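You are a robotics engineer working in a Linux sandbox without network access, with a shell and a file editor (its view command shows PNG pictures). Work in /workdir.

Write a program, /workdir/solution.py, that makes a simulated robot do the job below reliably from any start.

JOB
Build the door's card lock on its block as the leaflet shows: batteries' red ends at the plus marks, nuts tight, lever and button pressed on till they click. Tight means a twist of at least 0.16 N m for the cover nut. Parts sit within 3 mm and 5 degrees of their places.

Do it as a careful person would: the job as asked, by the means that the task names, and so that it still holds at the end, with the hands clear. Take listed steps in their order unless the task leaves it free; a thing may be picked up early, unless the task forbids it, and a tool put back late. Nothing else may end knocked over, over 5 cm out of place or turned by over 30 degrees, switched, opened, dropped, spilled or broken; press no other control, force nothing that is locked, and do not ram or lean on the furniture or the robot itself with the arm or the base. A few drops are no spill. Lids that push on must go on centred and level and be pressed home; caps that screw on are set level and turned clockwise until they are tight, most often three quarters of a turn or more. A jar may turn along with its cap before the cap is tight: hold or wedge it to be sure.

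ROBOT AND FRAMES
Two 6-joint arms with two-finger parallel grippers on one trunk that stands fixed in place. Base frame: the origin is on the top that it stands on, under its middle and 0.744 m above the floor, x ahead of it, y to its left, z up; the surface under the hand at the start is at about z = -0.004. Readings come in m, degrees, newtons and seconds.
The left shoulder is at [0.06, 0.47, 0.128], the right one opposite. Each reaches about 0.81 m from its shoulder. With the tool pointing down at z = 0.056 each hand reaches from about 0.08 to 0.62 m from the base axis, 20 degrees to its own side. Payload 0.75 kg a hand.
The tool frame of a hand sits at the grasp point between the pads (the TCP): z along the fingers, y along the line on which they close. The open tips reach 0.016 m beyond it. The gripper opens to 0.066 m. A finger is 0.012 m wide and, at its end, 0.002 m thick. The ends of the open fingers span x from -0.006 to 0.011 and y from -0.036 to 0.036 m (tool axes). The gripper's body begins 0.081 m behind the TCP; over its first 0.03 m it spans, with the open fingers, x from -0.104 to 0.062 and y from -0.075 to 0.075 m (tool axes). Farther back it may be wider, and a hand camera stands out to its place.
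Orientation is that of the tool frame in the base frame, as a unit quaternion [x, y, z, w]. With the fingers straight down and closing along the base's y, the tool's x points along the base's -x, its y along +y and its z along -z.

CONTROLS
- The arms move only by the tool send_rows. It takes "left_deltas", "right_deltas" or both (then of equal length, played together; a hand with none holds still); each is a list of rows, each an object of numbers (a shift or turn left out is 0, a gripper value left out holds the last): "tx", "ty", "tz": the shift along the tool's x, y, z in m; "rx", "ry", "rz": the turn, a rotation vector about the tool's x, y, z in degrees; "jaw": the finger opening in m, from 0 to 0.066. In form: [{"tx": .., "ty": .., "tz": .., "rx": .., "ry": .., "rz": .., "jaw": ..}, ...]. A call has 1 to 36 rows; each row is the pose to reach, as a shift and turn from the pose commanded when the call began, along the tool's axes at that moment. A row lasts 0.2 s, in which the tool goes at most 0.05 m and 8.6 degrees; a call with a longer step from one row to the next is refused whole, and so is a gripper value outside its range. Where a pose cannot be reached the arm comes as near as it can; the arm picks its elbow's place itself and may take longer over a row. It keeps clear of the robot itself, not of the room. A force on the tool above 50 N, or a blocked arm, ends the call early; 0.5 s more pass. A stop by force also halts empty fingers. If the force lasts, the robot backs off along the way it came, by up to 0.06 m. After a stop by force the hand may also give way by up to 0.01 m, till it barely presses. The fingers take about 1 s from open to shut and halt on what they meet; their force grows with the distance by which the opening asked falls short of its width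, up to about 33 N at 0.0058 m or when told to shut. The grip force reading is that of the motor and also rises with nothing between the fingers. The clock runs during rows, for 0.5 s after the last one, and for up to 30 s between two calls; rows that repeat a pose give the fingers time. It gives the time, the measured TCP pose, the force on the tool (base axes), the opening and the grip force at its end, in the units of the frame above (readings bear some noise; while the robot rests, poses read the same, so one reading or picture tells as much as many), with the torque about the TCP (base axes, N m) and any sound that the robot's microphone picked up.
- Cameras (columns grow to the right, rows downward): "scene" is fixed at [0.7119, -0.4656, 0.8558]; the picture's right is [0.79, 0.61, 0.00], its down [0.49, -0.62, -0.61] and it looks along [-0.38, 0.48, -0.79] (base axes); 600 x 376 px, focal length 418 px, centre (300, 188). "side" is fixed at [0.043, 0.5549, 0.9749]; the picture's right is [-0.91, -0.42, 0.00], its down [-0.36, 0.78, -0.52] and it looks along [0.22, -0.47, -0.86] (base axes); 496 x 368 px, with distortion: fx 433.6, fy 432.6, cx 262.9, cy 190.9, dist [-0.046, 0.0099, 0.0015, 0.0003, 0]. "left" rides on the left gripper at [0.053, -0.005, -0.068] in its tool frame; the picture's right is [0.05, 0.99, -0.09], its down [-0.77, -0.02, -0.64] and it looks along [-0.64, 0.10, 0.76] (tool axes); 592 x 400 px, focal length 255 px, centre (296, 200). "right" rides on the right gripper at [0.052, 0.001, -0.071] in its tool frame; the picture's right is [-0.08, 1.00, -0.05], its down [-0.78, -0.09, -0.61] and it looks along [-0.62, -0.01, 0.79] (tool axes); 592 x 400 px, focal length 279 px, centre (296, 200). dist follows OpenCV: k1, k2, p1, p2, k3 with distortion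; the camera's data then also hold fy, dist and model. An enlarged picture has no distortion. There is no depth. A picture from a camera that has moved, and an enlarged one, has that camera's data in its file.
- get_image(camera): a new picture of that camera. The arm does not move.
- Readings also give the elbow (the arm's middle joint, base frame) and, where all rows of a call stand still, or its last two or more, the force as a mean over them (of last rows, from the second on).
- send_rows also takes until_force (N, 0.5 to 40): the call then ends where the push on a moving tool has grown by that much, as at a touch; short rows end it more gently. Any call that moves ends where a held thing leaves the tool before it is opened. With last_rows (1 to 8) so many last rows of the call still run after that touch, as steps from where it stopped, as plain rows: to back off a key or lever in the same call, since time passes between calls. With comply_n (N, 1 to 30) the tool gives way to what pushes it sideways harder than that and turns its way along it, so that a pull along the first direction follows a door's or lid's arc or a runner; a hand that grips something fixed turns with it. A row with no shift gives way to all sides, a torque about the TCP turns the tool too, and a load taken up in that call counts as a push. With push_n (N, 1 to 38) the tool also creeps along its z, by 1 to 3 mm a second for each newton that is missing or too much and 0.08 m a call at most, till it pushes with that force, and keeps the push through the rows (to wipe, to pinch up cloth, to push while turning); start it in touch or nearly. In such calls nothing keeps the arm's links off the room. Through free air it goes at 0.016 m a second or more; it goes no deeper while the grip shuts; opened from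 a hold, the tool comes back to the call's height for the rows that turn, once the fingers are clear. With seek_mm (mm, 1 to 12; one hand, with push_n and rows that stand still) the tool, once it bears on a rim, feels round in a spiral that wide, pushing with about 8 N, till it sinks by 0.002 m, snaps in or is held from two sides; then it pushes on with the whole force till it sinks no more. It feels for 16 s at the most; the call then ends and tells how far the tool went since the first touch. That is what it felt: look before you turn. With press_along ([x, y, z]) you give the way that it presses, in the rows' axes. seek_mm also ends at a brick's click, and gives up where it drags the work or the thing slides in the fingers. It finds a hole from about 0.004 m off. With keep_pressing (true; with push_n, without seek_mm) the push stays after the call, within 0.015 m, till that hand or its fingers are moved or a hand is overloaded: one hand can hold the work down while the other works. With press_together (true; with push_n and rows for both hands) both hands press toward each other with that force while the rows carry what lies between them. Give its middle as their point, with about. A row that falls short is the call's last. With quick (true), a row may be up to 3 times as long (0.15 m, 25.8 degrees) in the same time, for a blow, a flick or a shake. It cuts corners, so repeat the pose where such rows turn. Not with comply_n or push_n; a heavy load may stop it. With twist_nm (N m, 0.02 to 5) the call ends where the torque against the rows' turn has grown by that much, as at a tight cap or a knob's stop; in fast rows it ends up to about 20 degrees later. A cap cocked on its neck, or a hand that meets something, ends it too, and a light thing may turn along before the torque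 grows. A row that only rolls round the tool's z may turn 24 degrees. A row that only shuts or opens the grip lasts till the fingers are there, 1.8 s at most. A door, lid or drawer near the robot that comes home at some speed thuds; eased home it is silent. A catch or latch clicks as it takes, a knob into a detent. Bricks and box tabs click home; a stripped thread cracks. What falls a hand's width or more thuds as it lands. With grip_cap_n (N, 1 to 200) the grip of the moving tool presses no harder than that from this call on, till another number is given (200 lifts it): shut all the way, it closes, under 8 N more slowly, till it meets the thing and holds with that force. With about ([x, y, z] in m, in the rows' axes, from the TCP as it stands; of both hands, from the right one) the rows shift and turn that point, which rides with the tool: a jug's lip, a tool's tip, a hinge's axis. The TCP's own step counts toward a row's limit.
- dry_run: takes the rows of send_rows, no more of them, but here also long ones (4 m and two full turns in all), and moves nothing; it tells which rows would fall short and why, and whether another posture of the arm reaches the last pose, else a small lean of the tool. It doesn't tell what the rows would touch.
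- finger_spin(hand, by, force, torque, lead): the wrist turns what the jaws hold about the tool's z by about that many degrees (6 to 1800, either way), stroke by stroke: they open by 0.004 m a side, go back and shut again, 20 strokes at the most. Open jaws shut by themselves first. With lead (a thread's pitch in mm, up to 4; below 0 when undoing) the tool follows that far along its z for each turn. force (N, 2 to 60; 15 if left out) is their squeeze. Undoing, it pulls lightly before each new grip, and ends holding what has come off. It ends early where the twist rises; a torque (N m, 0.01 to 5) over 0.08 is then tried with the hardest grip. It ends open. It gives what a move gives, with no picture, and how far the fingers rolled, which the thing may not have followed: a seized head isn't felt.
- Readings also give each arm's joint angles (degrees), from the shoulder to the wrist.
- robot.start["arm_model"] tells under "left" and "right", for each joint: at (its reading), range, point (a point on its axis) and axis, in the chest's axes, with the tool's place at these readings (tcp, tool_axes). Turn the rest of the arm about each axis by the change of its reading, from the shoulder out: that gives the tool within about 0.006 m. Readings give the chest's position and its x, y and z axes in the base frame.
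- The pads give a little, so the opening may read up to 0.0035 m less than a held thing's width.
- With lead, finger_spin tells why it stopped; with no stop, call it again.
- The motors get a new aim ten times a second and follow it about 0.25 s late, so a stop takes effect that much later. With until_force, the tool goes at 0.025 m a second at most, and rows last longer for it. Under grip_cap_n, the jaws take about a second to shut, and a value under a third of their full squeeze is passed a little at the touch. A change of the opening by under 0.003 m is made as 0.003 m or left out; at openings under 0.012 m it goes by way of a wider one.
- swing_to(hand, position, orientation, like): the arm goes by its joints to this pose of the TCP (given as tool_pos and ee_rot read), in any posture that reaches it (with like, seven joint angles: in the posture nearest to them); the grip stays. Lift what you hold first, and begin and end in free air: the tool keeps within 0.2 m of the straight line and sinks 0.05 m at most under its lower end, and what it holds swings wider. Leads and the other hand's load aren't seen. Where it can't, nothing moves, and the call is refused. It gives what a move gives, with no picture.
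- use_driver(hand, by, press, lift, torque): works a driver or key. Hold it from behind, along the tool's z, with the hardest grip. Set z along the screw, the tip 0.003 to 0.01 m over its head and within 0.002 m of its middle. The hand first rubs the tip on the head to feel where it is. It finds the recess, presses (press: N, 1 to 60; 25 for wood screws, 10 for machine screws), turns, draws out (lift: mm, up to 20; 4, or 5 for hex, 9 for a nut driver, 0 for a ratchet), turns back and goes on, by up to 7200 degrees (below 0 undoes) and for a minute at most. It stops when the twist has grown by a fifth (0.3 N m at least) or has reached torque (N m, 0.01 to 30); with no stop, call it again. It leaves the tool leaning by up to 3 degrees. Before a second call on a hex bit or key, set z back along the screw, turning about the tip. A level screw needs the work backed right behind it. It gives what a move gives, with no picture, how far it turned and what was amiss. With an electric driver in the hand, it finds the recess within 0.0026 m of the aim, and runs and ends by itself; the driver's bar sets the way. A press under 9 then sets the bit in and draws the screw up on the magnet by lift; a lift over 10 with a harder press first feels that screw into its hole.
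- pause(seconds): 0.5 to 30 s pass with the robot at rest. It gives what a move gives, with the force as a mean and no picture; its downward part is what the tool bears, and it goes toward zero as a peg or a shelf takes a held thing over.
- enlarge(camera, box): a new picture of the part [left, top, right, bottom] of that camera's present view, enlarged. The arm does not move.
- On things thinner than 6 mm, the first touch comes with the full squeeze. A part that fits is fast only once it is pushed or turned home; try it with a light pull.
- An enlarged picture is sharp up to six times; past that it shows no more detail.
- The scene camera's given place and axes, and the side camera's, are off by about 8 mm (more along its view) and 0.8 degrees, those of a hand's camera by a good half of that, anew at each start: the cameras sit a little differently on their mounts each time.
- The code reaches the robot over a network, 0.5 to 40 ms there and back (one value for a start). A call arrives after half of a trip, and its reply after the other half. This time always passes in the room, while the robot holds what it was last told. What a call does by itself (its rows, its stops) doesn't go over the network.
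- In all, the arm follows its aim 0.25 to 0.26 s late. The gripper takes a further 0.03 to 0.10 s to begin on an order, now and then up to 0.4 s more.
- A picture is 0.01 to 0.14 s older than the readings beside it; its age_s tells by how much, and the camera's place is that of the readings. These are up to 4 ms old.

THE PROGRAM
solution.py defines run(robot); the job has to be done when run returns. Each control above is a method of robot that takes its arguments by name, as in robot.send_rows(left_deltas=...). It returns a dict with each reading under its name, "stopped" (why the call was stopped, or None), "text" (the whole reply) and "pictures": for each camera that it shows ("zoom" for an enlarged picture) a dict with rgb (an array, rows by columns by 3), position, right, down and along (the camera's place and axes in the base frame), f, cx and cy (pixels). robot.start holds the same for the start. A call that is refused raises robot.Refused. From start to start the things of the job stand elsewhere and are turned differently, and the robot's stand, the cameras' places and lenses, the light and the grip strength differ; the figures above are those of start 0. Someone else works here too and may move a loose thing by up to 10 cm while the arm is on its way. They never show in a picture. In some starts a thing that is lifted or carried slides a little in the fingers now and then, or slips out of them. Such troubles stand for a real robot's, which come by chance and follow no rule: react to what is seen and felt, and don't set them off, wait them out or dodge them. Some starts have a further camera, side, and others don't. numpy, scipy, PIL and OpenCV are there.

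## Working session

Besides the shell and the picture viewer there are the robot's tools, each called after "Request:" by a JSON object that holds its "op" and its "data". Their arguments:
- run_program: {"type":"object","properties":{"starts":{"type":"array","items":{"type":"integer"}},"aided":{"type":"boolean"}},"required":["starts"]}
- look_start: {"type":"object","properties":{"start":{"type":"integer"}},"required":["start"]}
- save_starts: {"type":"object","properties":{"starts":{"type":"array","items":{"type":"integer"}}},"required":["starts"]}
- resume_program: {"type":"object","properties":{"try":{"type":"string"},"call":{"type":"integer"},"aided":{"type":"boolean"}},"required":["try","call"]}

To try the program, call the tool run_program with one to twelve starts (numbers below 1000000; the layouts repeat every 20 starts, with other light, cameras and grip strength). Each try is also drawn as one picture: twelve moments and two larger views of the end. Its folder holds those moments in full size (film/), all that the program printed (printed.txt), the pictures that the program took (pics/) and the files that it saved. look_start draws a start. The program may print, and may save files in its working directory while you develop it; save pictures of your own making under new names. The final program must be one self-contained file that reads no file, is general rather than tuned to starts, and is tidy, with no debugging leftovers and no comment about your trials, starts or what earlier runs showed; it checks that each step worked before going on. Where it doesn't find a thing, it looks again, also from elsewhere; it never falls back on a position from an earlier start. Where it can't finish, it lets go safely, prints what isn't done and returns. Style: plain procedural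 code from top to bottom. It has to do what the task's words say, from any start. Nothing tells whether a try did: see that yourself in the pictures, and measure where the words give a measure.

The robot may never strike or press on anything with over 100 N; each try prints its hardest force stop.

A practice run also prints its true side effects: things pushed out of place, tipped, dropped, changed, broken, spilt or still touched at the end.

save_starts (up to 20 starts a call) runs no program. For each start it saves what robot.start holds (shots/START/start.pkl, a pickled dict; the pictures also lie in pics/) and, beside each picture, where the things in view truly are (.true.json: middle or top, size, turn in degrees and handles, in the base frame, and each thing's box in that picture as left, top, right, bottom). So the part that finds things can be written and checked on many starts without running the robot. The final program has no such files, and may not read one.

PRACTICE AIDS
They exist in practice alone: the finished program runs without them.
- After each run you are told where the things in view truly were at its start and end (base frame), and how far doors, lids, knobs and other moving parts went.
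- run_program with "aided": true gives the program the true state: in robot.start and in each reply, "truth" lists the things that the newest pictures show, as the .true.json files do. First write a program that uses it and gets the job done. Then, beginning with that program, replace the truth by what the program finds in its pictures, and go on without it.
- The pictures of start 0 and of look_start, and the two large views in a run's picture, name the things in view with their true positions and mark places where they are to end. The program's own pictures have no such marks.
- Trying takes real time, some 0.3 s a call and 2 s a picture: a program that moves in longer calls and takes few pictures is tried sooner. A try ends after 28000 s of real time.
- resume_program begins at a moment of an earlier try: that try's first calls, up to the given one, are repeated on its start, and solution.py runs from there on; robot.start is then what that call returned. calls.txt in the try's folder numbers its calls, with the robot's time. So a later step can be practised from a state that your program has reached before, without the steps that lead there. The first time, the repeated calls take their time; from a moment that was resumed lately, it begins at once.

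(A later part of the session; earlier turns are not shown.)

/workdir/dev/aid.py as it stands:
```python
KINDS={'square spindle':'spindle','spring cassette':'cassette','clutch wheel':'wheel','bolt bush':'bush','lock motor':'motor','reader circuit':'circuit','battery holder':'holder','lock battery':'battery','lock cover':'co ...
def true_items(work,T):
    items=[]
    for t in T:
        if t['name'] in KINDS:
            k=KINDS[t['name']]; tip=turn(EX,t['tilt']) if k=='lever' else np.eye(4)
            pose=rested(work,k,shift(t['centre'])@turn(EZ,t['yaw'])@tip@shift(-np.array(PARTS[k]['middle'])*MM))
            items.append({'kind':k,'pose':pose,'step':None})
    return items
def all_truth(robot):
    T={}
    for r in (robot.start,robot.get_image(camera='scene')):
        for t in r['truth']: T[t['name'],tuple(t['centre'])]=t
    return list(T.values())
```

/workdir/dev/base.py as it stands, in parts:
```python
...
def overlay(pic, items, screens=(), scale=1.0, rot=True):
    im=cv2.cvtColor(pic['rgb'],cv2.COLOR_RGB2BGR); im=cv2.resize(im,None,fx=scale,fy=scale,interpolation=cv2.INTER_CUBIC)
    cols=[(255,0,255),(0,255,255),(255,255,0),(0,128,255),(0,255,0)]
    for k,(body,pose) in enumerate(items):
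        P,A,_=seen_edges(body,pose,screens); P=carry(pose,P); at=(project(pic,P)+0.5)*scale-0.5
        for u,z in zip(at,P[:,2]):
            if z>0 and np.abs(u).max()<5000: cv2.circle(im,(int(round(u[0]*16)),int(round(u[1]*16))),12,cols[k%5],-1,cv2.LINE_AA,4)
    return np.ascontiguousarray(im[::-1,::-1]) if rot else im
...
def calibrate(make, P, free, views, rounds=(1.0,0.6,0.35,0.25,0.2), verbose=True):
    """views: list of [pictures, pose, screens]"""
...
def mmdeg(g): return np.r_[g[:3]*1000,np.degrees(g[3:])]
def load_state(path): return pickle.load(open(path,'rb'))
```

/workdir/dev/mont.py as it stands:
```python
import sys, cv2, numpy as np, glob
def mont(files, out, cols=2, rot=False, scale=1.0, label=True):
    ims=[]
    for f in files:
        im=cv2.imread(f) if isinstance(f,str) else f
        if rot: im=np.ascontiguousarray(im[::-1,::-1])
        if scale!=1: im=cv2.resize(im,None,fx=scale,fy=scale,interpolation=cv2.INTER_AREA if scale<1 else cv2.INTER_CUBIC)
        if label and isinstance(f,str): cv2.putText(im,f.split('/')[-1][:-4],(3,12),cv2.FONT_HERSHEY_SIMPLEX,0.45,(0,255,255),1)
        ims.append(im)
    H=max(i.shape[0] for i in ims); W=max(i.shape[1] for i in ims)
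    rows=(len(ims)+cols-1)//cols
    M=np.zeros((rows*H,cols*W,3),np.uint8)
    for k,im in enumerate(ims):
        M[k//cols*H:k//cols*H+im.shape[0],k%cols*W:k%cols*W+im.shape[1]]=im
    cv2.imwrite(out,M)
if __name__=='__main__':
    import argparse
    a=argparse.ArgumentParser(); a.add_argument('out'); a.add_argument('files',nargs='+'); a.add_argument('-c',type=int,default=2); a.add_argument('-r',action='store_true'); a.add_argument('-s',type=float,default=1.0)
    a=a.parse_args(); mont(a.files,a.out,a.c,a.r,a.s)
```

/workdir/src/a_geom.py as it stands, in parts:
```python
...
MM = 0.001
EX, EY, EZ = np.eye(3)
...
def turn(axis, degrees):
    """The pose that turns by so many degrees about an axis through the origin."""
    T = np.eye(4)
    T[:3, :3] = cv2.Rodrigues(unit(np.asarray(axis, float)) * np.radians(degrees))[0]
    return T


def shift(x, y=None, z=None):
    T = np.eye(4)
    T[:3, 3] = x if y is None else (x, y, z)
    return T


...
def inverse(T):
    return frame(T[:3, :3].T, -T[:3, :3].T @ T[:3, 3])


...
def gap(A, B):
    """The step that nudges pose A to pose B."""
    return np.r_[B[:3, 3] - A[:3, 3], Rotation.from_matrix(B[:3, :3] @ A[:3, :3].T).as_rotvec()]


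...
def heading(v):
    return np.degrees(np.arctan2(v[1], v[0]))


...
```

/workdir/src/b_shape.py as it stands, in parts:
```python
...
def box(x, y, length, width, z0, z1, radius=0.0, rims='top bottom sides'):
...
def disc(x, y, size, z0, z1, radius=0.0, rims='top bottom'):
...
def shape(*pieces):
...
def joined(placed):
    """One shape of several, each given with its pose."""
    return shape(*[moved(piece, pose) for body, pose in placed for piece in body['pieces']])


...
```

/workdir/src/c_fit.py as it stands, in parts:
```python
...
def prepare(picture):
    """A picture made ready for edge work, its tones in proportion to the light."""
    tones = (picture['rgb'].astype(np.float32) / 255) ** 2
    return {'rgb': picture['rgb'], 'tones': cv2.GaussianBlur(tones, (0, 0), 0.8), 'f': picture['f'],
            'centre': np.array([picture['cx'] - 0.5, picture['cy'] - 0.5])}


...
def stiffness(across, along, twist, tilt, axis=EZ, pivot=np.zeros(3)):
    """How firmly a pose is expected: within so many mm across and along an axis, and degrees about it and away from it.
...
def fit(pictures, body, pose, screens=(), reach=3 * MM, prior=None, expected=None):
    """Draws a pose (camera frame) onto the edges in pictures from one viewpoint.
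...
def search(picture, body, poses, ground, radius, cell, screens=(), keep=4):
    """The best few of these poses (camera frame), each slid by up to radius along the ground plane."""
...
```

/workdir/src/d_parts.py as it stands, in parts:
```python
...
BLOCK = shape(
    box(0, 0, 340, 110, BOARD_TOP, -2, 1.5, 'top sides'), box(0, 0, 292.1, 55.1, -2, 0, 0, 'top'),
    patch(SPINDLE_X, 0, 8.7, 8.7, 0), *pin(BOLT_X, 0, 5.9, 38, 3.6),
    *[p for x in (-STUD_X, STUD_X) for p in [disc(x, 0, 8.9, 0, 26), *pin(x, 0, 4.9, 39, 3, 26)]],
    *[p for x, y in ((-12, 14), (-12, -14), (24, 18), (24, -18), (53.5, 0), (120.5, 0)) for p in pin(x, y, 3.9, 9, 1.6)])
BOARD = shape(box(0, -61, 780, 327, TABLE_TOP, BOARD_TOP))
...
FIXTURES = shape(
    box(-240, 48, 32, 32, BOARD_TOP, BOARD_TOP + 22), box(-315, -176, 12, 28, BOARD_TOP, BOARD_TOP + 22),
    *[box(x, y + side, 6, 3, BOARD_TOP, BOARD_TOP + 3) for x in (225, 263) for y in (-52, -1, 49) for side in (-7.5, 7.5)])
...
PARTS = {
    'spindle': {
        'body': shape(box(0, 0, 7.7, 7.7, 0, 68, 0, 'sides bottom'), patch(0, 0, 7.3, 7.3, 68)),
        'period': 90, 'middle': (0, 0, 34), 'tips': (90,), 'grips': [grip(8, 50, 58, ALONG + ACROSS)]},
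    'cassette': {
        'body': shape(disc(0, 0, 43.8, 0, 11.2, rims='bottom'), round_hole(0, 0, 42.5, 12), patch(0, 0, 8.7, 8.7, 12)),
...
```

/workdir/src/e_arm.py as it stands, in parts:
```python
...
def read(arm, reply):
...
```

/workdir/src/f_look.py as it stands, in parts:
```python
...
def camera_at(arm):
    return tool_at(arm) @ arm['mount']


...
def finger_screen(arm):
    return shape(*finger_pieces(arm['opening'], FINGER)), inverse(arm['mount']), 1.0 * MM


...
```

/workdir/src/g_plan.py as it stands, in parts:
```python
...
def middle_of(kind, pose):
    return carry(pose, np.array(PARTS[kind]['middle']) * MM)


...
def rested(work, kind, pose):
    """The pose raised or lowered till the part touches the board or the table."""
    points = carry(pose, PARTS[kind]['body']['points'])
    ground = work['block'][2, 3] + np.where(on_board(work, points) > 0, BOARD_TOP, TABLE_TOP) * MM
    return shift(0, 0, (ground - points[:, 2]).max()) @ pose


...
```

View /workdir/v/a.png

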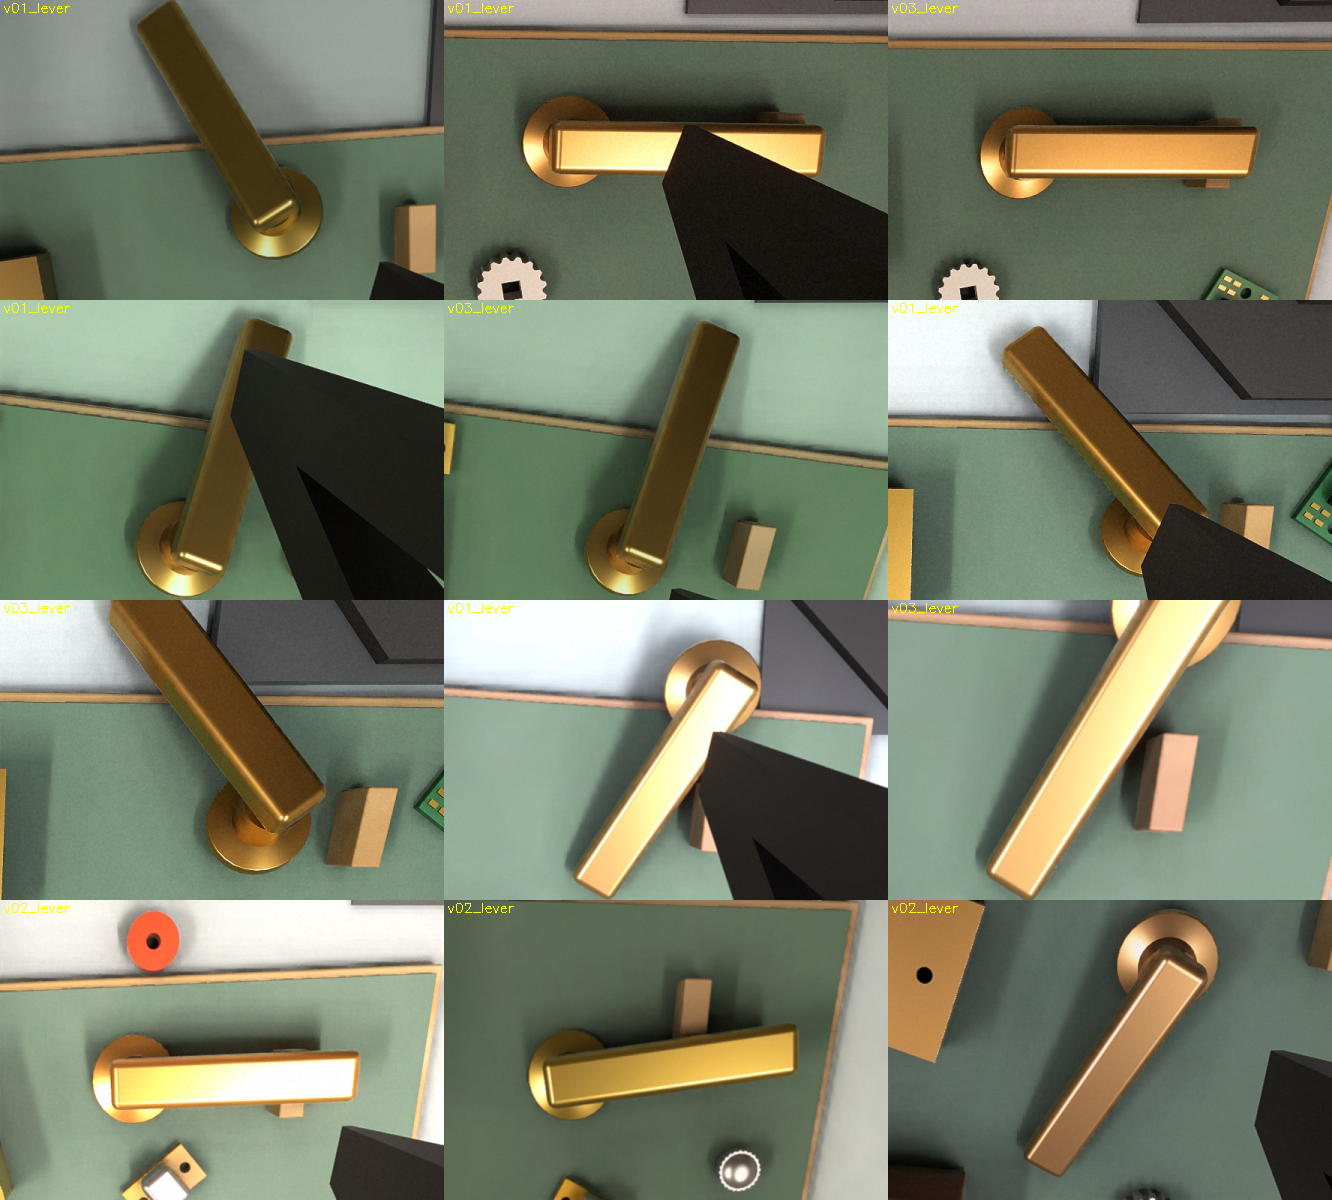

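```bash
cd /workdir && cat > dev/sv.py <<'E'
exec(open('/workdir/dev/base.py').read()); exec(open('/workdir/dev/aid.py').read())
def load_views(d):
    work=load_state(glob.glob(d+'/state_*_s.pkl')[0]); V,T=pickle.load(open(d+'/views.pkl','rb'))
    for v in V:
        rgb=np.array(Image.open(d+'/'+v['file']).convert('RGB'))
        if v['tag']=='pan' and 'side_by_side' in globals(): rgb=side_by_side(rgb[:,:592],rgb[:,592:])
        v['pic']=prepare(dict(rgb=rgb,f=v['f'],cx=v['centre'][0]+.5,cy=v['centre'][1]+.5))
        v['a']=dict(work['arms'][v['arm']],q=v['q'],trim=np.eye(4)); v['camera']=camera_at(v['a'])
    work.setdefault('board',work['block'])
    return work,V,T
DIRS=[d for d in sorted(glob.glob('/workdir/data/0*')) if glob.glob(d+'/views.pkl')]
def chroma(pic):
    t=pic['tones']+0.002; return dict(pic,tones=(t/t.sum(2,keepdims=True)).astype(np.float32))
E
cat > dev/l1.py <<'E'
exec(open('/workdir/dev/sv.py').read())
class G:
    def __init__(s,P): s.__dict__.update(P)
def lever(P):
    g=G(P); return shape(disc(0,0,g.D,0,g.t),disc(0,0,g.n,g.t2,g.z,rims='bottom'),box(0,(g.y1+g.y0)/2,g.w,g.y1-g.y0,g.z,g.H,g.r))
P=dict(D=42,t=4,t2=8,n=24,z=22,H=36,w=22,y0=-100,y1=11,r=4)
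PARTS['lever']['body']=lever(P)
views=[]; ims=[]
for d in DIRS:
    work,V,T=load_views(d)
    for v in V:
        if v['tag']!='lever': continue
        t=[t for t in v['truth']+T if t['name']=='lock lever'][0]; print(d[-2:],t['centre'],t['yaw'],t['tilt'],t['size'],work['block'][2,3])
        pose=shift(t['centre'])@turn(EZ,t['yaw'])@turn(EX,t['tilt'])@shift(0,39.5*MM,-18*MM)
        print('   rest',(rested(work,'lever',pose)[2,3]-pose[2,3])*1000)
        seen=inverse(v['camera'])@pose; sc=[finger_screen(v['a'])]
        pr=stiffness(3,1,2,0.5,v['camera'][2,:3])
        s2,sh,_=fit([chroma(v['pic'])],lever(P),seen,sc,3*MM,pr); print('   ',sh,mmdeg(gap(pose,v['camera']@s2)))
        views.append([[chroma(v['pic'])],s2,sc,dict(prior=pr,expected=seen),v['pic']])
Q=calibrate(lever,P,['D','t','z','H','w','y0','y1','r'],views,(0.6,0.4,0.3,0.2))
for v in views: ims.append(overlay(v[4],[(lever(Q),v[1])],v[2],rot=False))
mont([ims[i] for i in (0,2,6,9,10,11)],'v/a.png',2)
E
python3 dev/l1.py
```

```text
40 [0.171, 0.267, 0.016] -58.0 23 [0.042, 0.121, 0.036] 0.051535583288783375
   rest -1.12385522612426
    0.032023489093996944 [-0.21 -0.16  0.   -0.01  0.   -0.07]
41 [0.226, 0.348, 0.026] 179.0 0 [0.042, 0.121, 0.036] 0.050979189259805345
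   rest -3.020810740194651
    0.12363578284833784 [-1.2  -0.05 -0.02 -0.02 -0.01 -0.63]
41 [0.226, 0.348, 0.026] 179.0 0 [0.042, 0.121, 0.036] 0.050979189259805345
   rest -3.020810740194651
    0.3651184586721708 [-3.57  0.3  -0.28  0.03 -0.08 -2.03]
43 [0.236, 0.324, 0.017] -111.0 23 [0.042, 0.121, 0.036] 0.054160294142254914
   rest 0.5008556273472763
    0.4127367603991532 [ 1.82 -0.82 -0.23 -0.17 -0.04 -0.19]
43 [0.236, 0.324, 0.017] -111.0 23 [0.042, 0.121, 0.036] 0.054160294142254914
   rest 0.5008556273472763
    0.41177951372586774 [ 1.62 -0.36 -0.37 -0.1  -0.08 -0.04]
45 [0.186, 0.361, 0.013] -56.0 24 [0.042, 0.121, 0.036] 0.04876050319102551
   rest -1.320306468309971
    0.2537812090137846 [-0.21  0.63 -0.11  0.   -0.1   2.21]
45 [0.186, 0.361, 0.013] -56.0 24 [0.042, 0.121, 0.036] 0.04876050319102551
   rest -1.320306468309971
    0.20657092153682627 [-1.18 -0.12 -0.14  0.   -0.11  1.83]
46 [0.186, 0.314, 0.021] 60.0 16 [0.042, 0.121, 0.036] 0.05234215942193262
   rest -2.454421133792123
    0.1288761546598955 [-0.67  0.34  0.02 -0.01  0.01 -0.03]
46 [0.186, 0.314, 0.021] 60.0 16 [0.042, 0.121, 0.036] 0.05234215942193262
   rest -2.454421133792123
    0.204426043231192 [-0.09  0.14  0.01 -0.    0.   -0.25]
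50 [0.243, 0.301, 0.028] -178.0 0 [0.042, 0.121, 0.036] 0.05185959125837269
   rest -4.140408741627317
    0.053895561341421344 [-0.22  0.26 -0.01 -0.    0.01 -0.14]
56 [0.246, 0.296, 0.026] -172.0 0 [0.042, 0.121, 0.036] 0.05350908567413059
   rest -0.4909143258694064
    0.2945276757145248 [ 0.84 -2.5   0.01  0.02 -0.01 -0.41]
59 [0.296, 0.293, 0.021] 59.0 16 [0.042, 0.121, 0.036] 0.05346570623685389
   rest -1.330874318870851
    0.17408374867696805 [-3.16 -0.   -0.1   0.05 -0.03  1.05]
59 [0.296, 0.293, 0.021] 59.0 16 [0.042, 0.121, 0.036] 0.05346570623685389
   rest -1.330874318870851
    0.13844322794599026 [-1.15 -0.23 -0.02  0.03 -0.02  0.32]
share [0.03 0.16 0.29 0.48] 13 D=41.97(0.12) t=2.45(0.48) z=21.83(0.71) H=35.74(0.72) w=21.57(0.26) y0=-99.20(0.44) y1=11.13(0.29) r=3.80(0.71)
```

View /workdir/v/a.png

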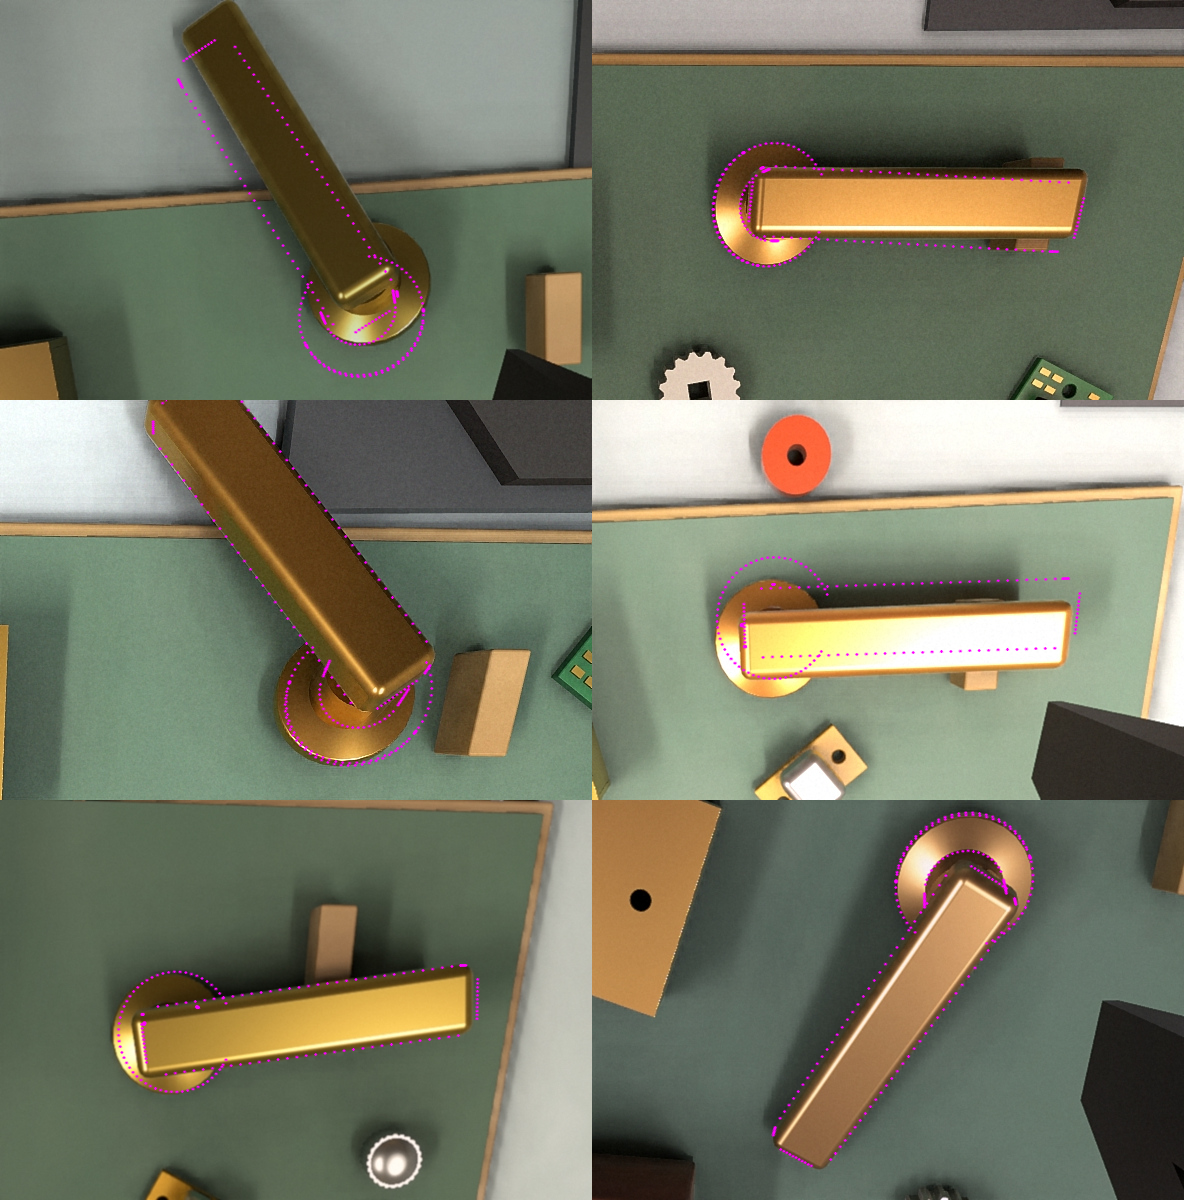

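```bash
cd /workdir && cat > dev/l2.py <<'E'
exec(open('/workdir/dev/sv.py').read())
SC=joined([(b,np.eye(4)) for b in (BLOCK,BOARD,FIXTURES)])
ims=[]
for d in DIRS:
    work,V,T=load_views(d)
    b=[t for t in T if t['name']=='lock block']
    print(d[-2:],'block',work['block'][:3,3]*1000,heading(work['block'][:3,0]),[(t['centre'],t['yaw'],t['size']) for t in b],[np.r_[a['offsets'],a['base']*1000].round(1) for a in work['arms'].values()])
    for v in V:
        if v['tag']!='pan': continue
        seen=inverse(v['camera'])@work['block']; sc=[finger_screen(v['a'])]
        g=seen@shift(0,0,-0.046)
        tries=search(v['pic'],SC,[inverse(v['camera'])@shift(v['camera'][:3,3])@turn(EZ,y)@shift(-v['camera'][:3,3])@work['block'] for y in np.arange(-2,2.1,.5)],g,0.02,1.5*MM,sc,3)
        pr=stiffness(3,3,2,2,v['camera'][2,:3],-seen[:3,3])
        s2,sh,_=max([fit([v['pic']],SC,p,sc,4*MM,pr,seen) for _,p in tries],key=lambda f:f[1])
        c2=work['block']@inverse(s2)
        if d[-2:] in('40','50','45'): print('  ',v['arm'],v['q'].round(),'%.2f'%sh,mmdeg(gap(v['camera'],c2)))
        if d[-2:]=='40': ims.append(overlay(v['pic'],[(SC,seen),(SC,s2)],sc,rot=False))
mont(ims[:3],'v/a.png',1)
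E
python3 dev/l2.py
```

```text
40 block [404.71  51.92  51.54] -86.20813075845605 [([0.412, 0.048, 0.049], -87.0, [0.34, 0.11, 0.085])] [array([ 0.5,  0.1,  0.6, -3.6,  2.6,  0.3,  0.1, -2.9,  0.3]), array([ 0.8,  0.1,  0. , -1.3,  1. ,  0.8, -0.1,  2.9, -0.3])]
   left [ 43.  -8. 100.  20. 101.  39.] 0.57 [-0.14  0.6  -0.54 -0.13 -0.28  0.2 ]
   left [41. -6. 93. 11. 96. 36.] 0.37 [ 0.13  0.38  0.51 -0.35  0.13 -0.21]
   left [36.  1. 84.  5. 92. 31.] 0.51 [-0.09  0.03 -0.27 -0.12 -0.29  0.08]
   left [33.  7. 79. -2. 80. 27.] 0.55 [ 0.42 -0.51  0.1  -0.11 -0.23 -0.03]
   left [  8. -21. 107.   4.  92. -48.] 0.29 [-0.18 -0.49  2.61  0.11 -0.26  0.11]
   left [ 67. -12. 101.   5.  79. -13.] 0.64 [-0.29  1.1  -0.47  0.01  0.16 -0.09]
   left [ 45.   3.  87.   6.  70. -11.] 0.57 [ 1.32 -0.32  0.69  0.03  0.48 -0.09]
   left [ 2.  1. 86.  4. 83. -3.] 0.31 [-0.47  0.87  1.01 -0.41  0.09  0.85]
   right [ 42.  -5. 100.  16. 108.  39.] 0.51 [ 0.32 -0.16  0.07 -0.47 -0.67 -0.1 ]
   right [ 41.  -4.  93.   6. 104.  36.] 0.67 [ 0.16 -0.2   0.06 -0.47 -0.62  0.06]
   right [ 36.   4.  82.  -0. 100.  31.] 0.38 [ 0.62 -0.23 -1.84  0.3  -0.05 -0.06]
   right [32. 11. 75. -7. 89. 28.] 0.33 [ 0.32  0.01 -0.98  0.12  0.09 -0.03]
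41 block [394.91  81.49  50.98] -90.46112164810673 [([0.398, 0.081, 0.05], -91.0, [0.34, 0.11, 0.085])] [array([-0.1,  0.2,  0.2, -0.1,  0.9,  1.7, -0.1, -1. , -0.9]), array([-0.3,  0.3,  0.4, -0.1,  1. , -3.7,  0.1,  1. ,  0.9])]
43 block [413.86  32.25  54.16] -97.1916955169987 [([0.413, 0.032, 0.05], -97.0, [0.34, 0.11, 0.085])] [array([ 1. ,  0.3, -0.1, -3.3, -0.3, -0.1,  0. , -2.9,  0.9]), array([ 1. ,  0.1, -0.4, -2.7,  0.2, -3.8, -0. ,  2.9, -0.9])]
45 block [394.62 106.16  48.76] -91.06425585687167 [([0.393, 0.109, 0.046], -91.0, [0.34, 0.11, 0.085])] [array([-1.3, -0.2,  0.2,  4. , -0.3,  1.1,  1. , -0.5,  0.3]), array([ 1.4,  0.4, -0.3, -4.3, -0.4, -5.4, -1. ,  0.5, -0.3])]
   left [ 45.  -4.  97.  12. 112.  37.] 0.43 [ 0.35  0.04  0.14  0.19 -0.64  0.32]
   left [ 44.  -3.  90.   3. 108.  34.] 0.47 [ 0.36  1.73 -2.    0.   -0.33 -0.04]
   left [ 39.   5.  80.  -4. 104.  28.] 0.48 [ 1.08 -0.19  0.61  0.28 -0.29  0.16]
   left [ 36.  11.  74. -12.  93.  26.] 0.49 [ 2.73  0.38 -0.46 -0.04  0.27  0.36]
   left [ 14. -20. 107. -12.  95. -46.] 0.35 [-0.56 -0.18  1.36  0.05 -0.26  0.4 ]
   left [ 72.  -9.  98.  -9.  88. -13.] 0.72 [-1.59  1.27 -0.18 -0.58 -0.41 -0.  ]
   left [50.  5. 84. -9. 79. -9.] 0.66 [-0.07  0.66 -0.21 -0.41 -0.17  0.03]
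   left [  6.   3.  84. -10.  92.  -3.] 0.48 [ 0.54 -0.85 -0.74  0.23  0.13  0.85]
   right [ 43.  -6.  96.  18. 108.  44.] 0.51 [ 0.11  0.15 -0.04  0.39 -0.32  0.02]
   right [ 42.  -4.  90.   8. 103.  41.] 0.44 [-0.42 -0.19  1.72  0.35  0.6   0.08]
   right [36.  2. 81.  2. 99. 35.] 0.35 [-0.69 -0.08  0.02  0.21  0.17 -0.06]
   right [33.  8. 76. -6. 87. 33.] 0.34 [ 1.33  0.52  2.01 -0.03  0.76 -0.19]
46 block [367.4   10.32  52.34] -93.76653270572464 [([0.358, 0.009, 0.051], -94.0, [0.34, 0.11, 0.085])] [array([ 0.1,  0.3,  0. , -1. , -2.5, -1.2, -0.4, -0.5, -0.4]), array([-0.8,  0. ,  0.2,  1.8, -2.6,  4.5,  0.4,  0.5,  0.4])]
50 block [440.46  27.76  51.86] -87.86194064575703 [([0.433, 0.027, 0.052], -88.0, [0.34, 0.11, 0.085])] [array([-0.3,  0.1,  0.2,  0.6, -2.3, -6.2, -0. ,  0.6, -0.5]), array([-0.3,  0.5,  0. ,  0.2, -2. ,  1.2,  0. , -0.6,  0.5])]
   left [ 43.  -8. 101.  18. 108.  52.] 0.23 [-0.21  0.09 -0.14  0.1   0.29  0.98]
   left [ 41.  -6.  95.   9. 103.  50.] 0.29 [-0.09  0.03  0.02  0.35  0.05 -0.55]
   left [36.  1. 86.  3. 99. 43.] 0.43 [ 0.21 -0.27 -0.62  0.09  0.05  0.19]
   left [32.  8. 79. -5. 87. 39.] 0.44 [ 1.2  -0.19 -0.45  0.17  0.16  0.16]
   right [ 44.  -7.  97.  17. 105.  39.] 0.40 [ 0.61 -0.15  0.11 -0.53 -0.61  0.37]
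   right [ 43.  -6.  91.   9. 101.  37.] 0.93 [ 0.08 -0.35  0.14 -0.92 -0.16  0.25]
   right [38.  1. 83.  2. 96. 31.] 0.39 [ 2.13  0.12 -1.19 -0.2   0.38  0.07]
   right [35.  7. 79. -5. 83. 27.] 0.35 [ 1.49  0.16 -1.68 -0.17  0.43 -0.17]
   right [  9. -21. 106.   2.  99. -48.] 0.49 [ 0.11  0.39  0.25 -0.11 -0.41 -0.03]
   right [ 69. -12. 100.   4.  85. -14.] 0.32 [ 1.58 -2.73 -2.83  0.71 -0.19 -0.15]
   right [ 47.   2.  88.   4.  75. -11.] 0.39 [ 2.35 -1.55 -1.1   0.25  0.28  0.13]
   right [ 4. -1. 87.  2. 88. -3.] 0.32 [-1.58  1.44  0.92 -0.43  0.25  0.19]
56 block [393.35 -14.54  53.51] -91.4217417240935 [([0.396, -0.007, 0.05], -91.0, [0.34, 0.11, 0.085])] [array([-0.2, -0. , -0.2,  2.9, -1.1,  0.6, -0. , -1.5, -0.2]), array([-0.3, -0. ,  0.5, -2.6,  2.1,  1.7,  0. ,  1.5,  0.2])]
59 block [391.2   54.46  53.47] -94.76822889087425 [([0.39, 0.052, 0.051], -96.0, [0.34, 0.11, 0.085])] [array([-0.9,  0.2,  0.2, -0.1,  2. , -4.8,  0.6, -2.2, -0. ]), array([ 0.5, -0.1,  0.4, -0.7, -1.9, -1.4, -0.6,  2.2,  0. ])]
```

View /workdir/v/a.png

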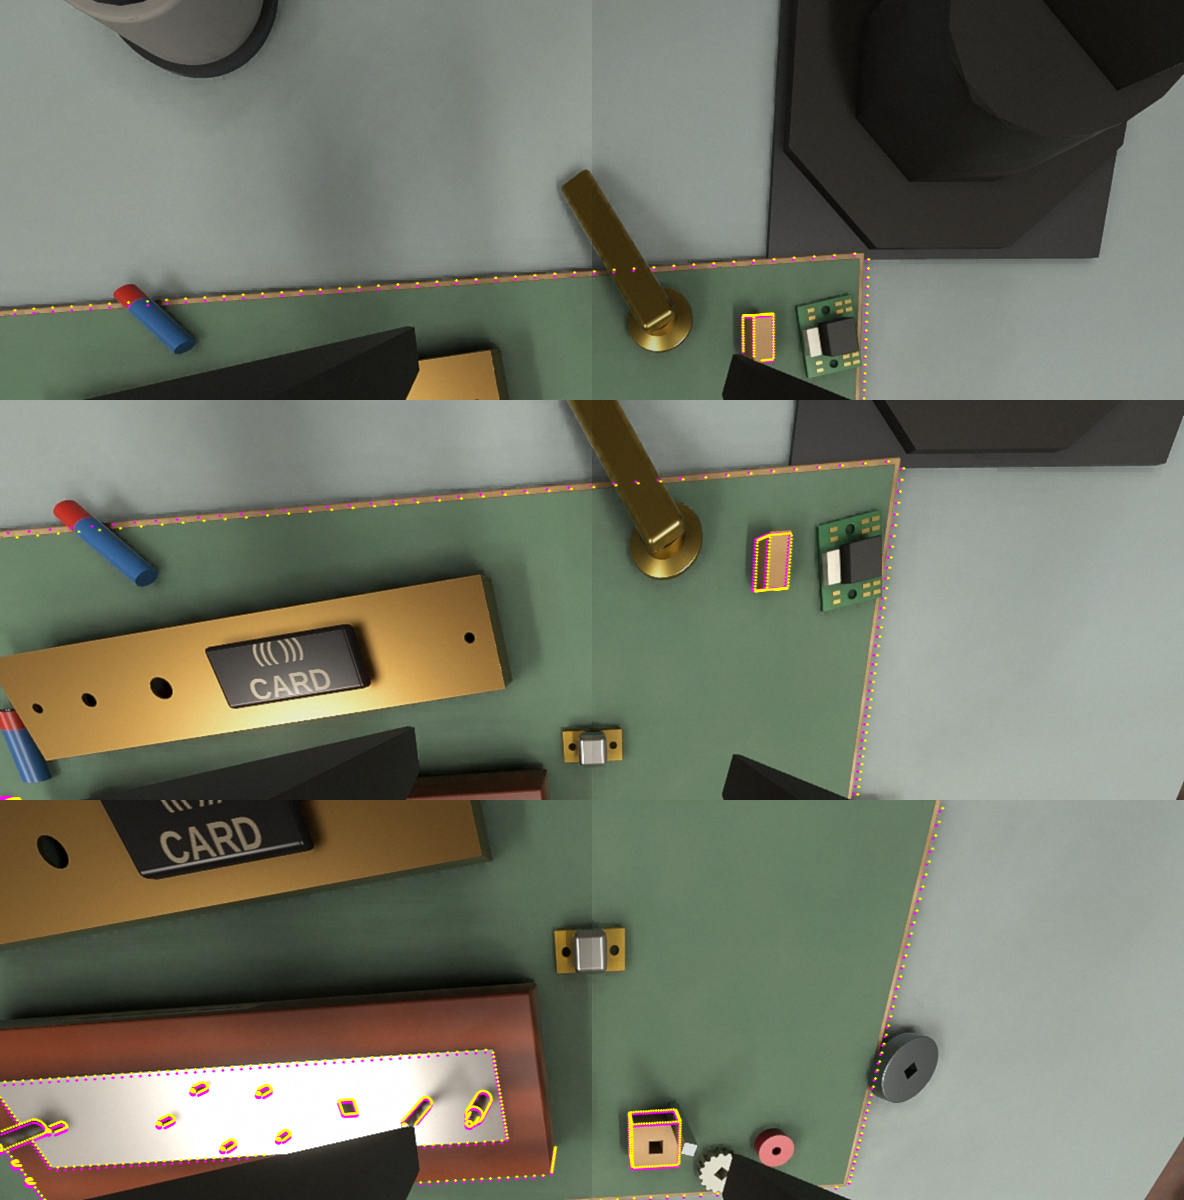

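```bash
cd /workdir && python3 - <<'E'
s=open('dev/l1.py').read()
s=s.replace("""        seen=inverse(v['camera'])@pose; sc=[finger_screen(v['a'])]
""","""        pose=rested(work,'lever',pose); eye=inverse(v['camera']); sc=[finger_screen(v['a'])]; m=middle_of('lever',pose)
        seen=search(v['pic'],lever(P),[eye@shift(m)@turn(EZ,y)@shift(-m)@pose for y in np.arange(-3,3.1,.5)],eye@shift(m),0.014,0.6*MM,sc,1)[0][1]
""").replace("; print(d[-2:],t['centre'],t['yaw'],t['tilt'],t['size'],work['block'][2,3])","").replace("        print('   rest',(rested(work,'lever',pose)[2,3]-pose[2,3])*1000)\n","")
s=s.replace("mont([ims[i] for i in (0,2,6,9,10,11)],'v/a.png',2)","""mont([ims[i] for i in (0,2,6,9,10,11)],'v/a.png',2)
for v in views:
    out=[]
    for pic in (v[0][0],v[4]):
        up=v[3]['expected'][:3,2]
        s2,sh,_=fit([pic],lever(Q),v[1],v[2],2*MM,stiffness(10,1.5,15,5,up)); out+=['%.2f'%sh,mmdeg(gap(np.eye(4),inverse(v[1])@s2))]
    print(*out)
""")
open('dev/l1.py','w').write(s)
E
python3 dev/l1.py
```

```text
    0.22606830455141413 [-10.82   1.88  -0.19   0.05   0.     0.72]
    0.4346285856476336 [-3.26  0.35  0.27  0.08  0.   -0.1 ]
    0.5522893117047819 [-3.63  0.7   0.33  0.06 -0.23  0.66]
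    0.40104570134367984 [ 1.8  -0.94 -0.37 -0.19 -0.08 -0.23]
    0.4004807103981465 [ 1.61 -0.47 -0.54 -0.13 -0.14 -0.08]
    0.31817003389648385 [-3.3  -1.89 -0.06 -0.02 -0.09  2.23]
    0.22003271569387303 [-2.43 -3.12  0.09 -0.06  0.01  0.65]
    0.3181231616535654 [ 8.22 -0.43 -0.07 -0.02 -0.03  0.44]
    0.36070119108890214 [ 7.49 -0.21 -0.13 -0.02  0.01  0.12]
    0.4358316053631531 [ 7.29 -0.42  0.19  0.04 -0.14 -0.31]
    0.4058410178413544 [ 1.55 -4.44 -0.24 -0.14 -0.11 -0.63]
    0.4580008561413898 [-4.57  0.41 -0.01  0.04 -0.04  1.63]
    0.48317422801423865 [-5.01  0.28 -0.06  0.07 -0.02  1.56]
share [0.21 0.37 0.48 0.62] 13 D=42.12(0.10) t=2.83(0.43) z=22.12(0.62) H=35.65(0.59) w=20.93(0.13) y0=-99.21(0.30) y1=10.53(0.20) r=2.15(0.48)
0.43 [-0.42  0.02 -0.55 -0.61  6.41 -3.2 ] 0.32 [-0.32 -0.    0.18  0.21  0.66  0.61]
0.56 [ 0.02  0.04  0.14 -0.22 -0.02  0.03] 0.40 [-0.01 -0.76 -1.28 -1.61 -0.68  0.5 ]
0.60 [ 0.03  0.04  0.12 -0.31 -0.27  0.07] 0.44 [ 0.54 -0.78 -1.13 -1.65 -1.76  0.41]
0.44 [-0.12 -0.19 -0.04  0.53  0.08 -0.06] 0.40 [-0.33 -0.7  -0.45  0.23  0.16 -0.01]
0.43 [-0.14 -0.27 -0.24  0.22 -0.05  0.01] 0.40 [-0.4  -0.4  -0.18 -0.08  0.42  0.02]
0.48 [ 1.53 -0.46 -0.09  1.7  -3.16 -0.56] 0.55 [ 1.47 -0.35 -0.06  0.71 -3.66 -0.15]
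0.29 [-0.02  0.11 -0.2  -0.26 -2.15  0.99] 0.31 [-0.64  0.06 -0.07 -0.94  0.76  0.65]
0.44 [-0.05  0.01 -0.15  2.13  0.75 -0.29] 0.31 [-0.31  0.22  1.03  2.19 -0.4  -0.03]
0.61 [-0.04  0.13  0.02  1.84  0.26  0.09] 0.43 [-0.83 -0.36  0.54 -1.6   1.66 -0.6 ]
0.63 [ 0.12  0.14  0.38  0.3  -0.37  0.05] 0.49 [ 0.08 -0.    0.21  0.13 -0.45  0.22]
0.61 [ 0.    0.06  0.35  0.01  0.05 -0.  ] 0.45 [ 0.51 -0.08 -0.27  0.02 -1.53  0.26]
0.48 [-0.03  0.06  0.38  0.42 -0.21  0.17] 0.36 [-0.02 -0.13 -0.74 -1.54  0.07 -0.19]
0.57 [ 0.06 -0.1   0.03  0.88 -0.01  0.07] 0.48 [-0.58  0.07  0.52 -2.4   1.25 -0.64]
```

View /workdir/v/a.png

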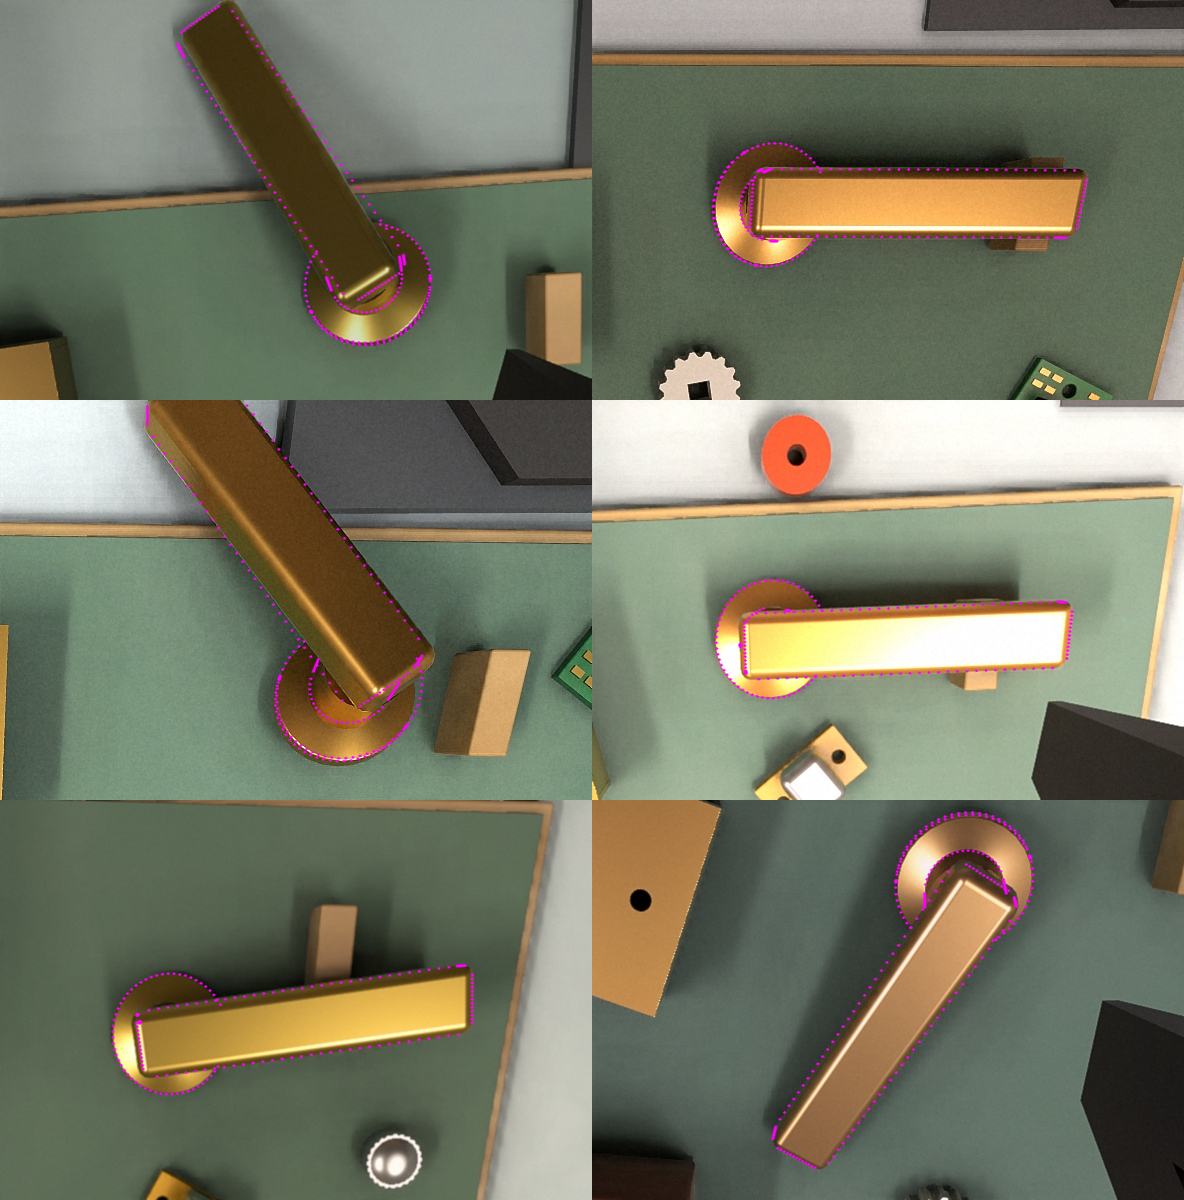

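```bash
cd /workdir && ls runs/028_start2 runs/028_start2/pics | head -60; cat runs/028_start2/log.txt | cut -c1-170 | head -60
```

```text
runs/028_start2:
calls.txt
film
film.png
log.txt
pics
printed.txt
solution.py

runs/028_start2/pics:
707_left.json
707_left.png
710_left.json
710_left.png
712_left.json
712_left.png
714_left.json
714_left.png
716_left.json
716_left.png
719_left.json
719_left.png
720_zoom.json
720_zoom.png
[('square spindle', [0.397, 0.001, 0.064], 0, [0.03, 0.098]), ('lock cover', [0.402, -0.053, 0.069], 0, [0.048, 0.09]), ('lock lever', [0.357, -0.003, 0.096], 2, [0.075, 
wait [0.3692, -0.0031, 0.1179] [-1.0, -1.0, 11.1] 0.0211 []
push [0.3693, -0.0031, 0.1178] [-2.0, 3.4, 12.9] 0.0211 []
[('square spindle', [0.397, 0.001, 0.064], 0, [0.03, 0.098]), ('lock cover', [0.402, -0.053, 0.069], 0, [0.048, 0.09]), ('lock lever', [0.357, -0.003, 0.096], 2, [0.077, 
push [0.3697, -0.003, 0.118] [-0.9, -1.9, 19.3] 0.0211 []
[('square spindle', [0.397, 0.001, 0.064], 0, [0.03, 0.098]), ('lock cover', [0.402, -0.053, 0.069], 0, [0.048, 0.09]), ('lock lever', [0.357, -0.003, 0.097], 0, [0.078, 
back [0.3698, -0.003, 0.118] [-2.5, 4.5, 9.4] 0.0211 []
[('square spindle', [0.397, 0.001, 0.064], 0, [0.03, 0.098]), ('lock cover', [0.402, -0.053, 0.069], 0, [0.048, 0.09]), ('lock lever', [0.357, -0.003, 0.097], 0, [0.079, 
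open [0.3696, -0.0031, 0.118] [1.5, -2.4, 0.6] 0.0301 []
[('square spindle', [0.397, 0.001, 0.064], 0, [0.03, 0.098]), ('lock cover', [0.402, -0.053, 0.069], 0, [0.048, 0.09]), ('lock lever', [0.357, -0.003, 0.097], 0, [0.079, 
wait [0.3696, -0.0031, 0.118] [1.5, -2.6, 1.7] 0.0301 []
up [0.352, -0.0017, 0.1515] [-3.1, 5.2, -4.8] 0.0301 []
[('square spindle', [0.397, 0.001, 0.064], 0, [0.03, 0.098]), ('lock cover', [0.402, -0.053, 0.069], 0, [0.048, 0.09]), ('lock lever', [0.357, -0.003, 0.097], 0, [0.079, 
```

```bash
cd /workdir && ls runs/027_start2/*lever* ; grep -n "STEP 13" -A60 runs/027_start2/log.txt | cut -c1-190 | grep -v "glide\|travel" | head -50; python3 dev/mont.py v/a.png $(ls runs/027_start2/*lever*.jpg | tail -6) -c 3 -s 0.8
```

```text
runs/027_start2/o0630_m_lever.jpg
runs/027_start2/o0632_m_lever.jpg
runs/027_start2/o0637_h_lever.jpg
runs/027_start2/o0639_h_lever.jpg
runs/027_start2/o0641_h_lever.jpg
137:[627 1138s] STEP 13 lever
138-[627 1138s] plan lever left w 20.0 tilt -16 direct q [ 64.  24. 101.   2.  87.   3.] cpu 0.0
140-[630 1147s]  measure lever True share 0.44 moved [-1.26 -2.09 -0.18  1.42 -1.21  1.46] tilt 16.7 rest -1.2
142-[632 1149s]  measure lever True share 0.52 moved [ 0.14 -1.01  1.04 -3.28 -1.88 -1.74] tilt 12.9 rest 2.0
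144-[635 1156s]   feel  err [-0.11  0.62 -1.4   0.08  0.07 -0.04] F [-0.8  1.2 -6.4] z 49.3
146-[637 1158s]  held share 0.50 open 21.1 moved [ 0.42 -0.21 -0.04  0.25  0.07  0.62]
148-[639 1164s]  held share 0.48 open 21.1 moved [ 0.48 -0.08 -0.47  0.38  0.64  0.24]
149-[639 1164s]  lock share 0.40 trim [-1.68  0.1  -0.05  0.08 -0.01 -0.17]
151-[641 1166s]  held share 0.48 open 21.1 moved [ 0.1   0.02 -0.3   0.13  0.06  0.2 ]
152-[641 1166s]  lock share 0.43 trim [ 0.09 -0.13 -0.04 -0.   -0.   -0.05]
155-[644 1171s]   feel  err [ 0.05 -0.39  1.94 -0.17 -0.05  0.09] F [  8.1 -14.5   1.8] z 127.5
156-[645 1173s]   feel  err [-0.08  0.31  3.05 -0.22  0.03  0.28] F [  6.5 -14.5   1.5] z 116.6
157-[646 1175s]    reply send_rows {} None heard: snap
158-[646 1175s]   PRESS 4.5 err [-0.18  0.14  1.34 -0.07 -0.14  0.01] F [ 3.5 -7.4 15.1]
159-[647 1176s]   relax moved [ 0.1  0.1  0.1 -0.  -0.  -0. ] F [-3.   5.5 -3.3]
160-[648 1178s]    reply send_rows {'grip_cap_n': 200} None heard: pop
161-[649 1180s]   feel  err [-1.77  1.92 -5.57  0.72  0.51  0.03] F [-0.5  0.2 -4.9] z 123.3
166-[655 1190s]   feel  err [ 1.26 -1.14  4.33 -0.17 -0.23 -0.2 ] F [ 10.2 -18.2   4.1] z 135.0
167-[656 1192s]   PRESS 10 err [ 9.46  4.   -4.28 -0.08 -0.38  0.91] F [-0.5  5.9  8.6]
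168-[657 1194s]   PRESS 20 err [ 9.86  3.5  -5.19  0.35 -0.42  0.39] F [-1.5  9.3 18.6]
169-[658 1196s]   PRESS 28 err [10.86  4.42 -6.91  0.55 -0.63  0.54] F [ 3.8 -0.2 31.4]
170-[659 1197s]    reply send_rows {} stopped in row 5 (left hand): the force on the tool passed its limit at 50 N (the readings are from after the stop); the commanded pose is now the measu
171-[659 1197s]   PRESS 35 err [11.76  4.73 -8.13  0.61 -0.81  0.67] F [0.7 1.1 0.8]
172-[660 1198s]   relax moved [ 0.1   0.19  0.8   0.02  0.   -0.07] F [  6.6 -11.6   0.6]
173-[661 1200s]   feel  err [ 0.99  1.1   1.65 -0.06 -0.15 -0.07] F [ 0.1 -0.4 -4.5] z 142.3
174-[661 1200s] Traceback (most recent call last):
175-  File "solution.py", line 1619, in run
176-    try: do_step(work,step)
177-         ~~~~~~~^^^^^^^^^^^
178-  File "solution.py", line 1449, in do_step
179-    tamp(work, arm, carry(item['pose'], (0, 0, step['top'])), 0.5 * MM if step['kind'] == 'battery' else -np.inf)
180-    ~~~~^^^^^^^^^^^^^^^^^^^^^^^^^^^^^^^^^^^^^^^^^^^^^^^^^^^^^^^^^^^^^^^^^^^^^^^^^^^^^^^^^^^^^^^^^^^^^^^^^^^^^^^^^
181-  File "solution.py", line 1357, in tamp
183-    ~~~~~^^^^^^^^^^^^^^^^^^^^^^^^^^^^^^^^^^
184-  File "solution.py", line 1522, in <lambda>
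185-    f=globals()[name]; globals()[name]=lambda *a,**k: w(f,*a,**k)
186-                                                      ~^^^^^^^^^^
187-  File "solution.py", line 1554, in _
190-    return follow(arm, straight(arm, goal, pace), free)
191-                       ~~~~~~~~^^^^^^^^^^^^^^^^^
192-  File "solution.py", line 776, in straight
193-    raise Trouble('a pose is out of reach')
194-<run_path>.Trouble: a pose is out of reach
195-
```

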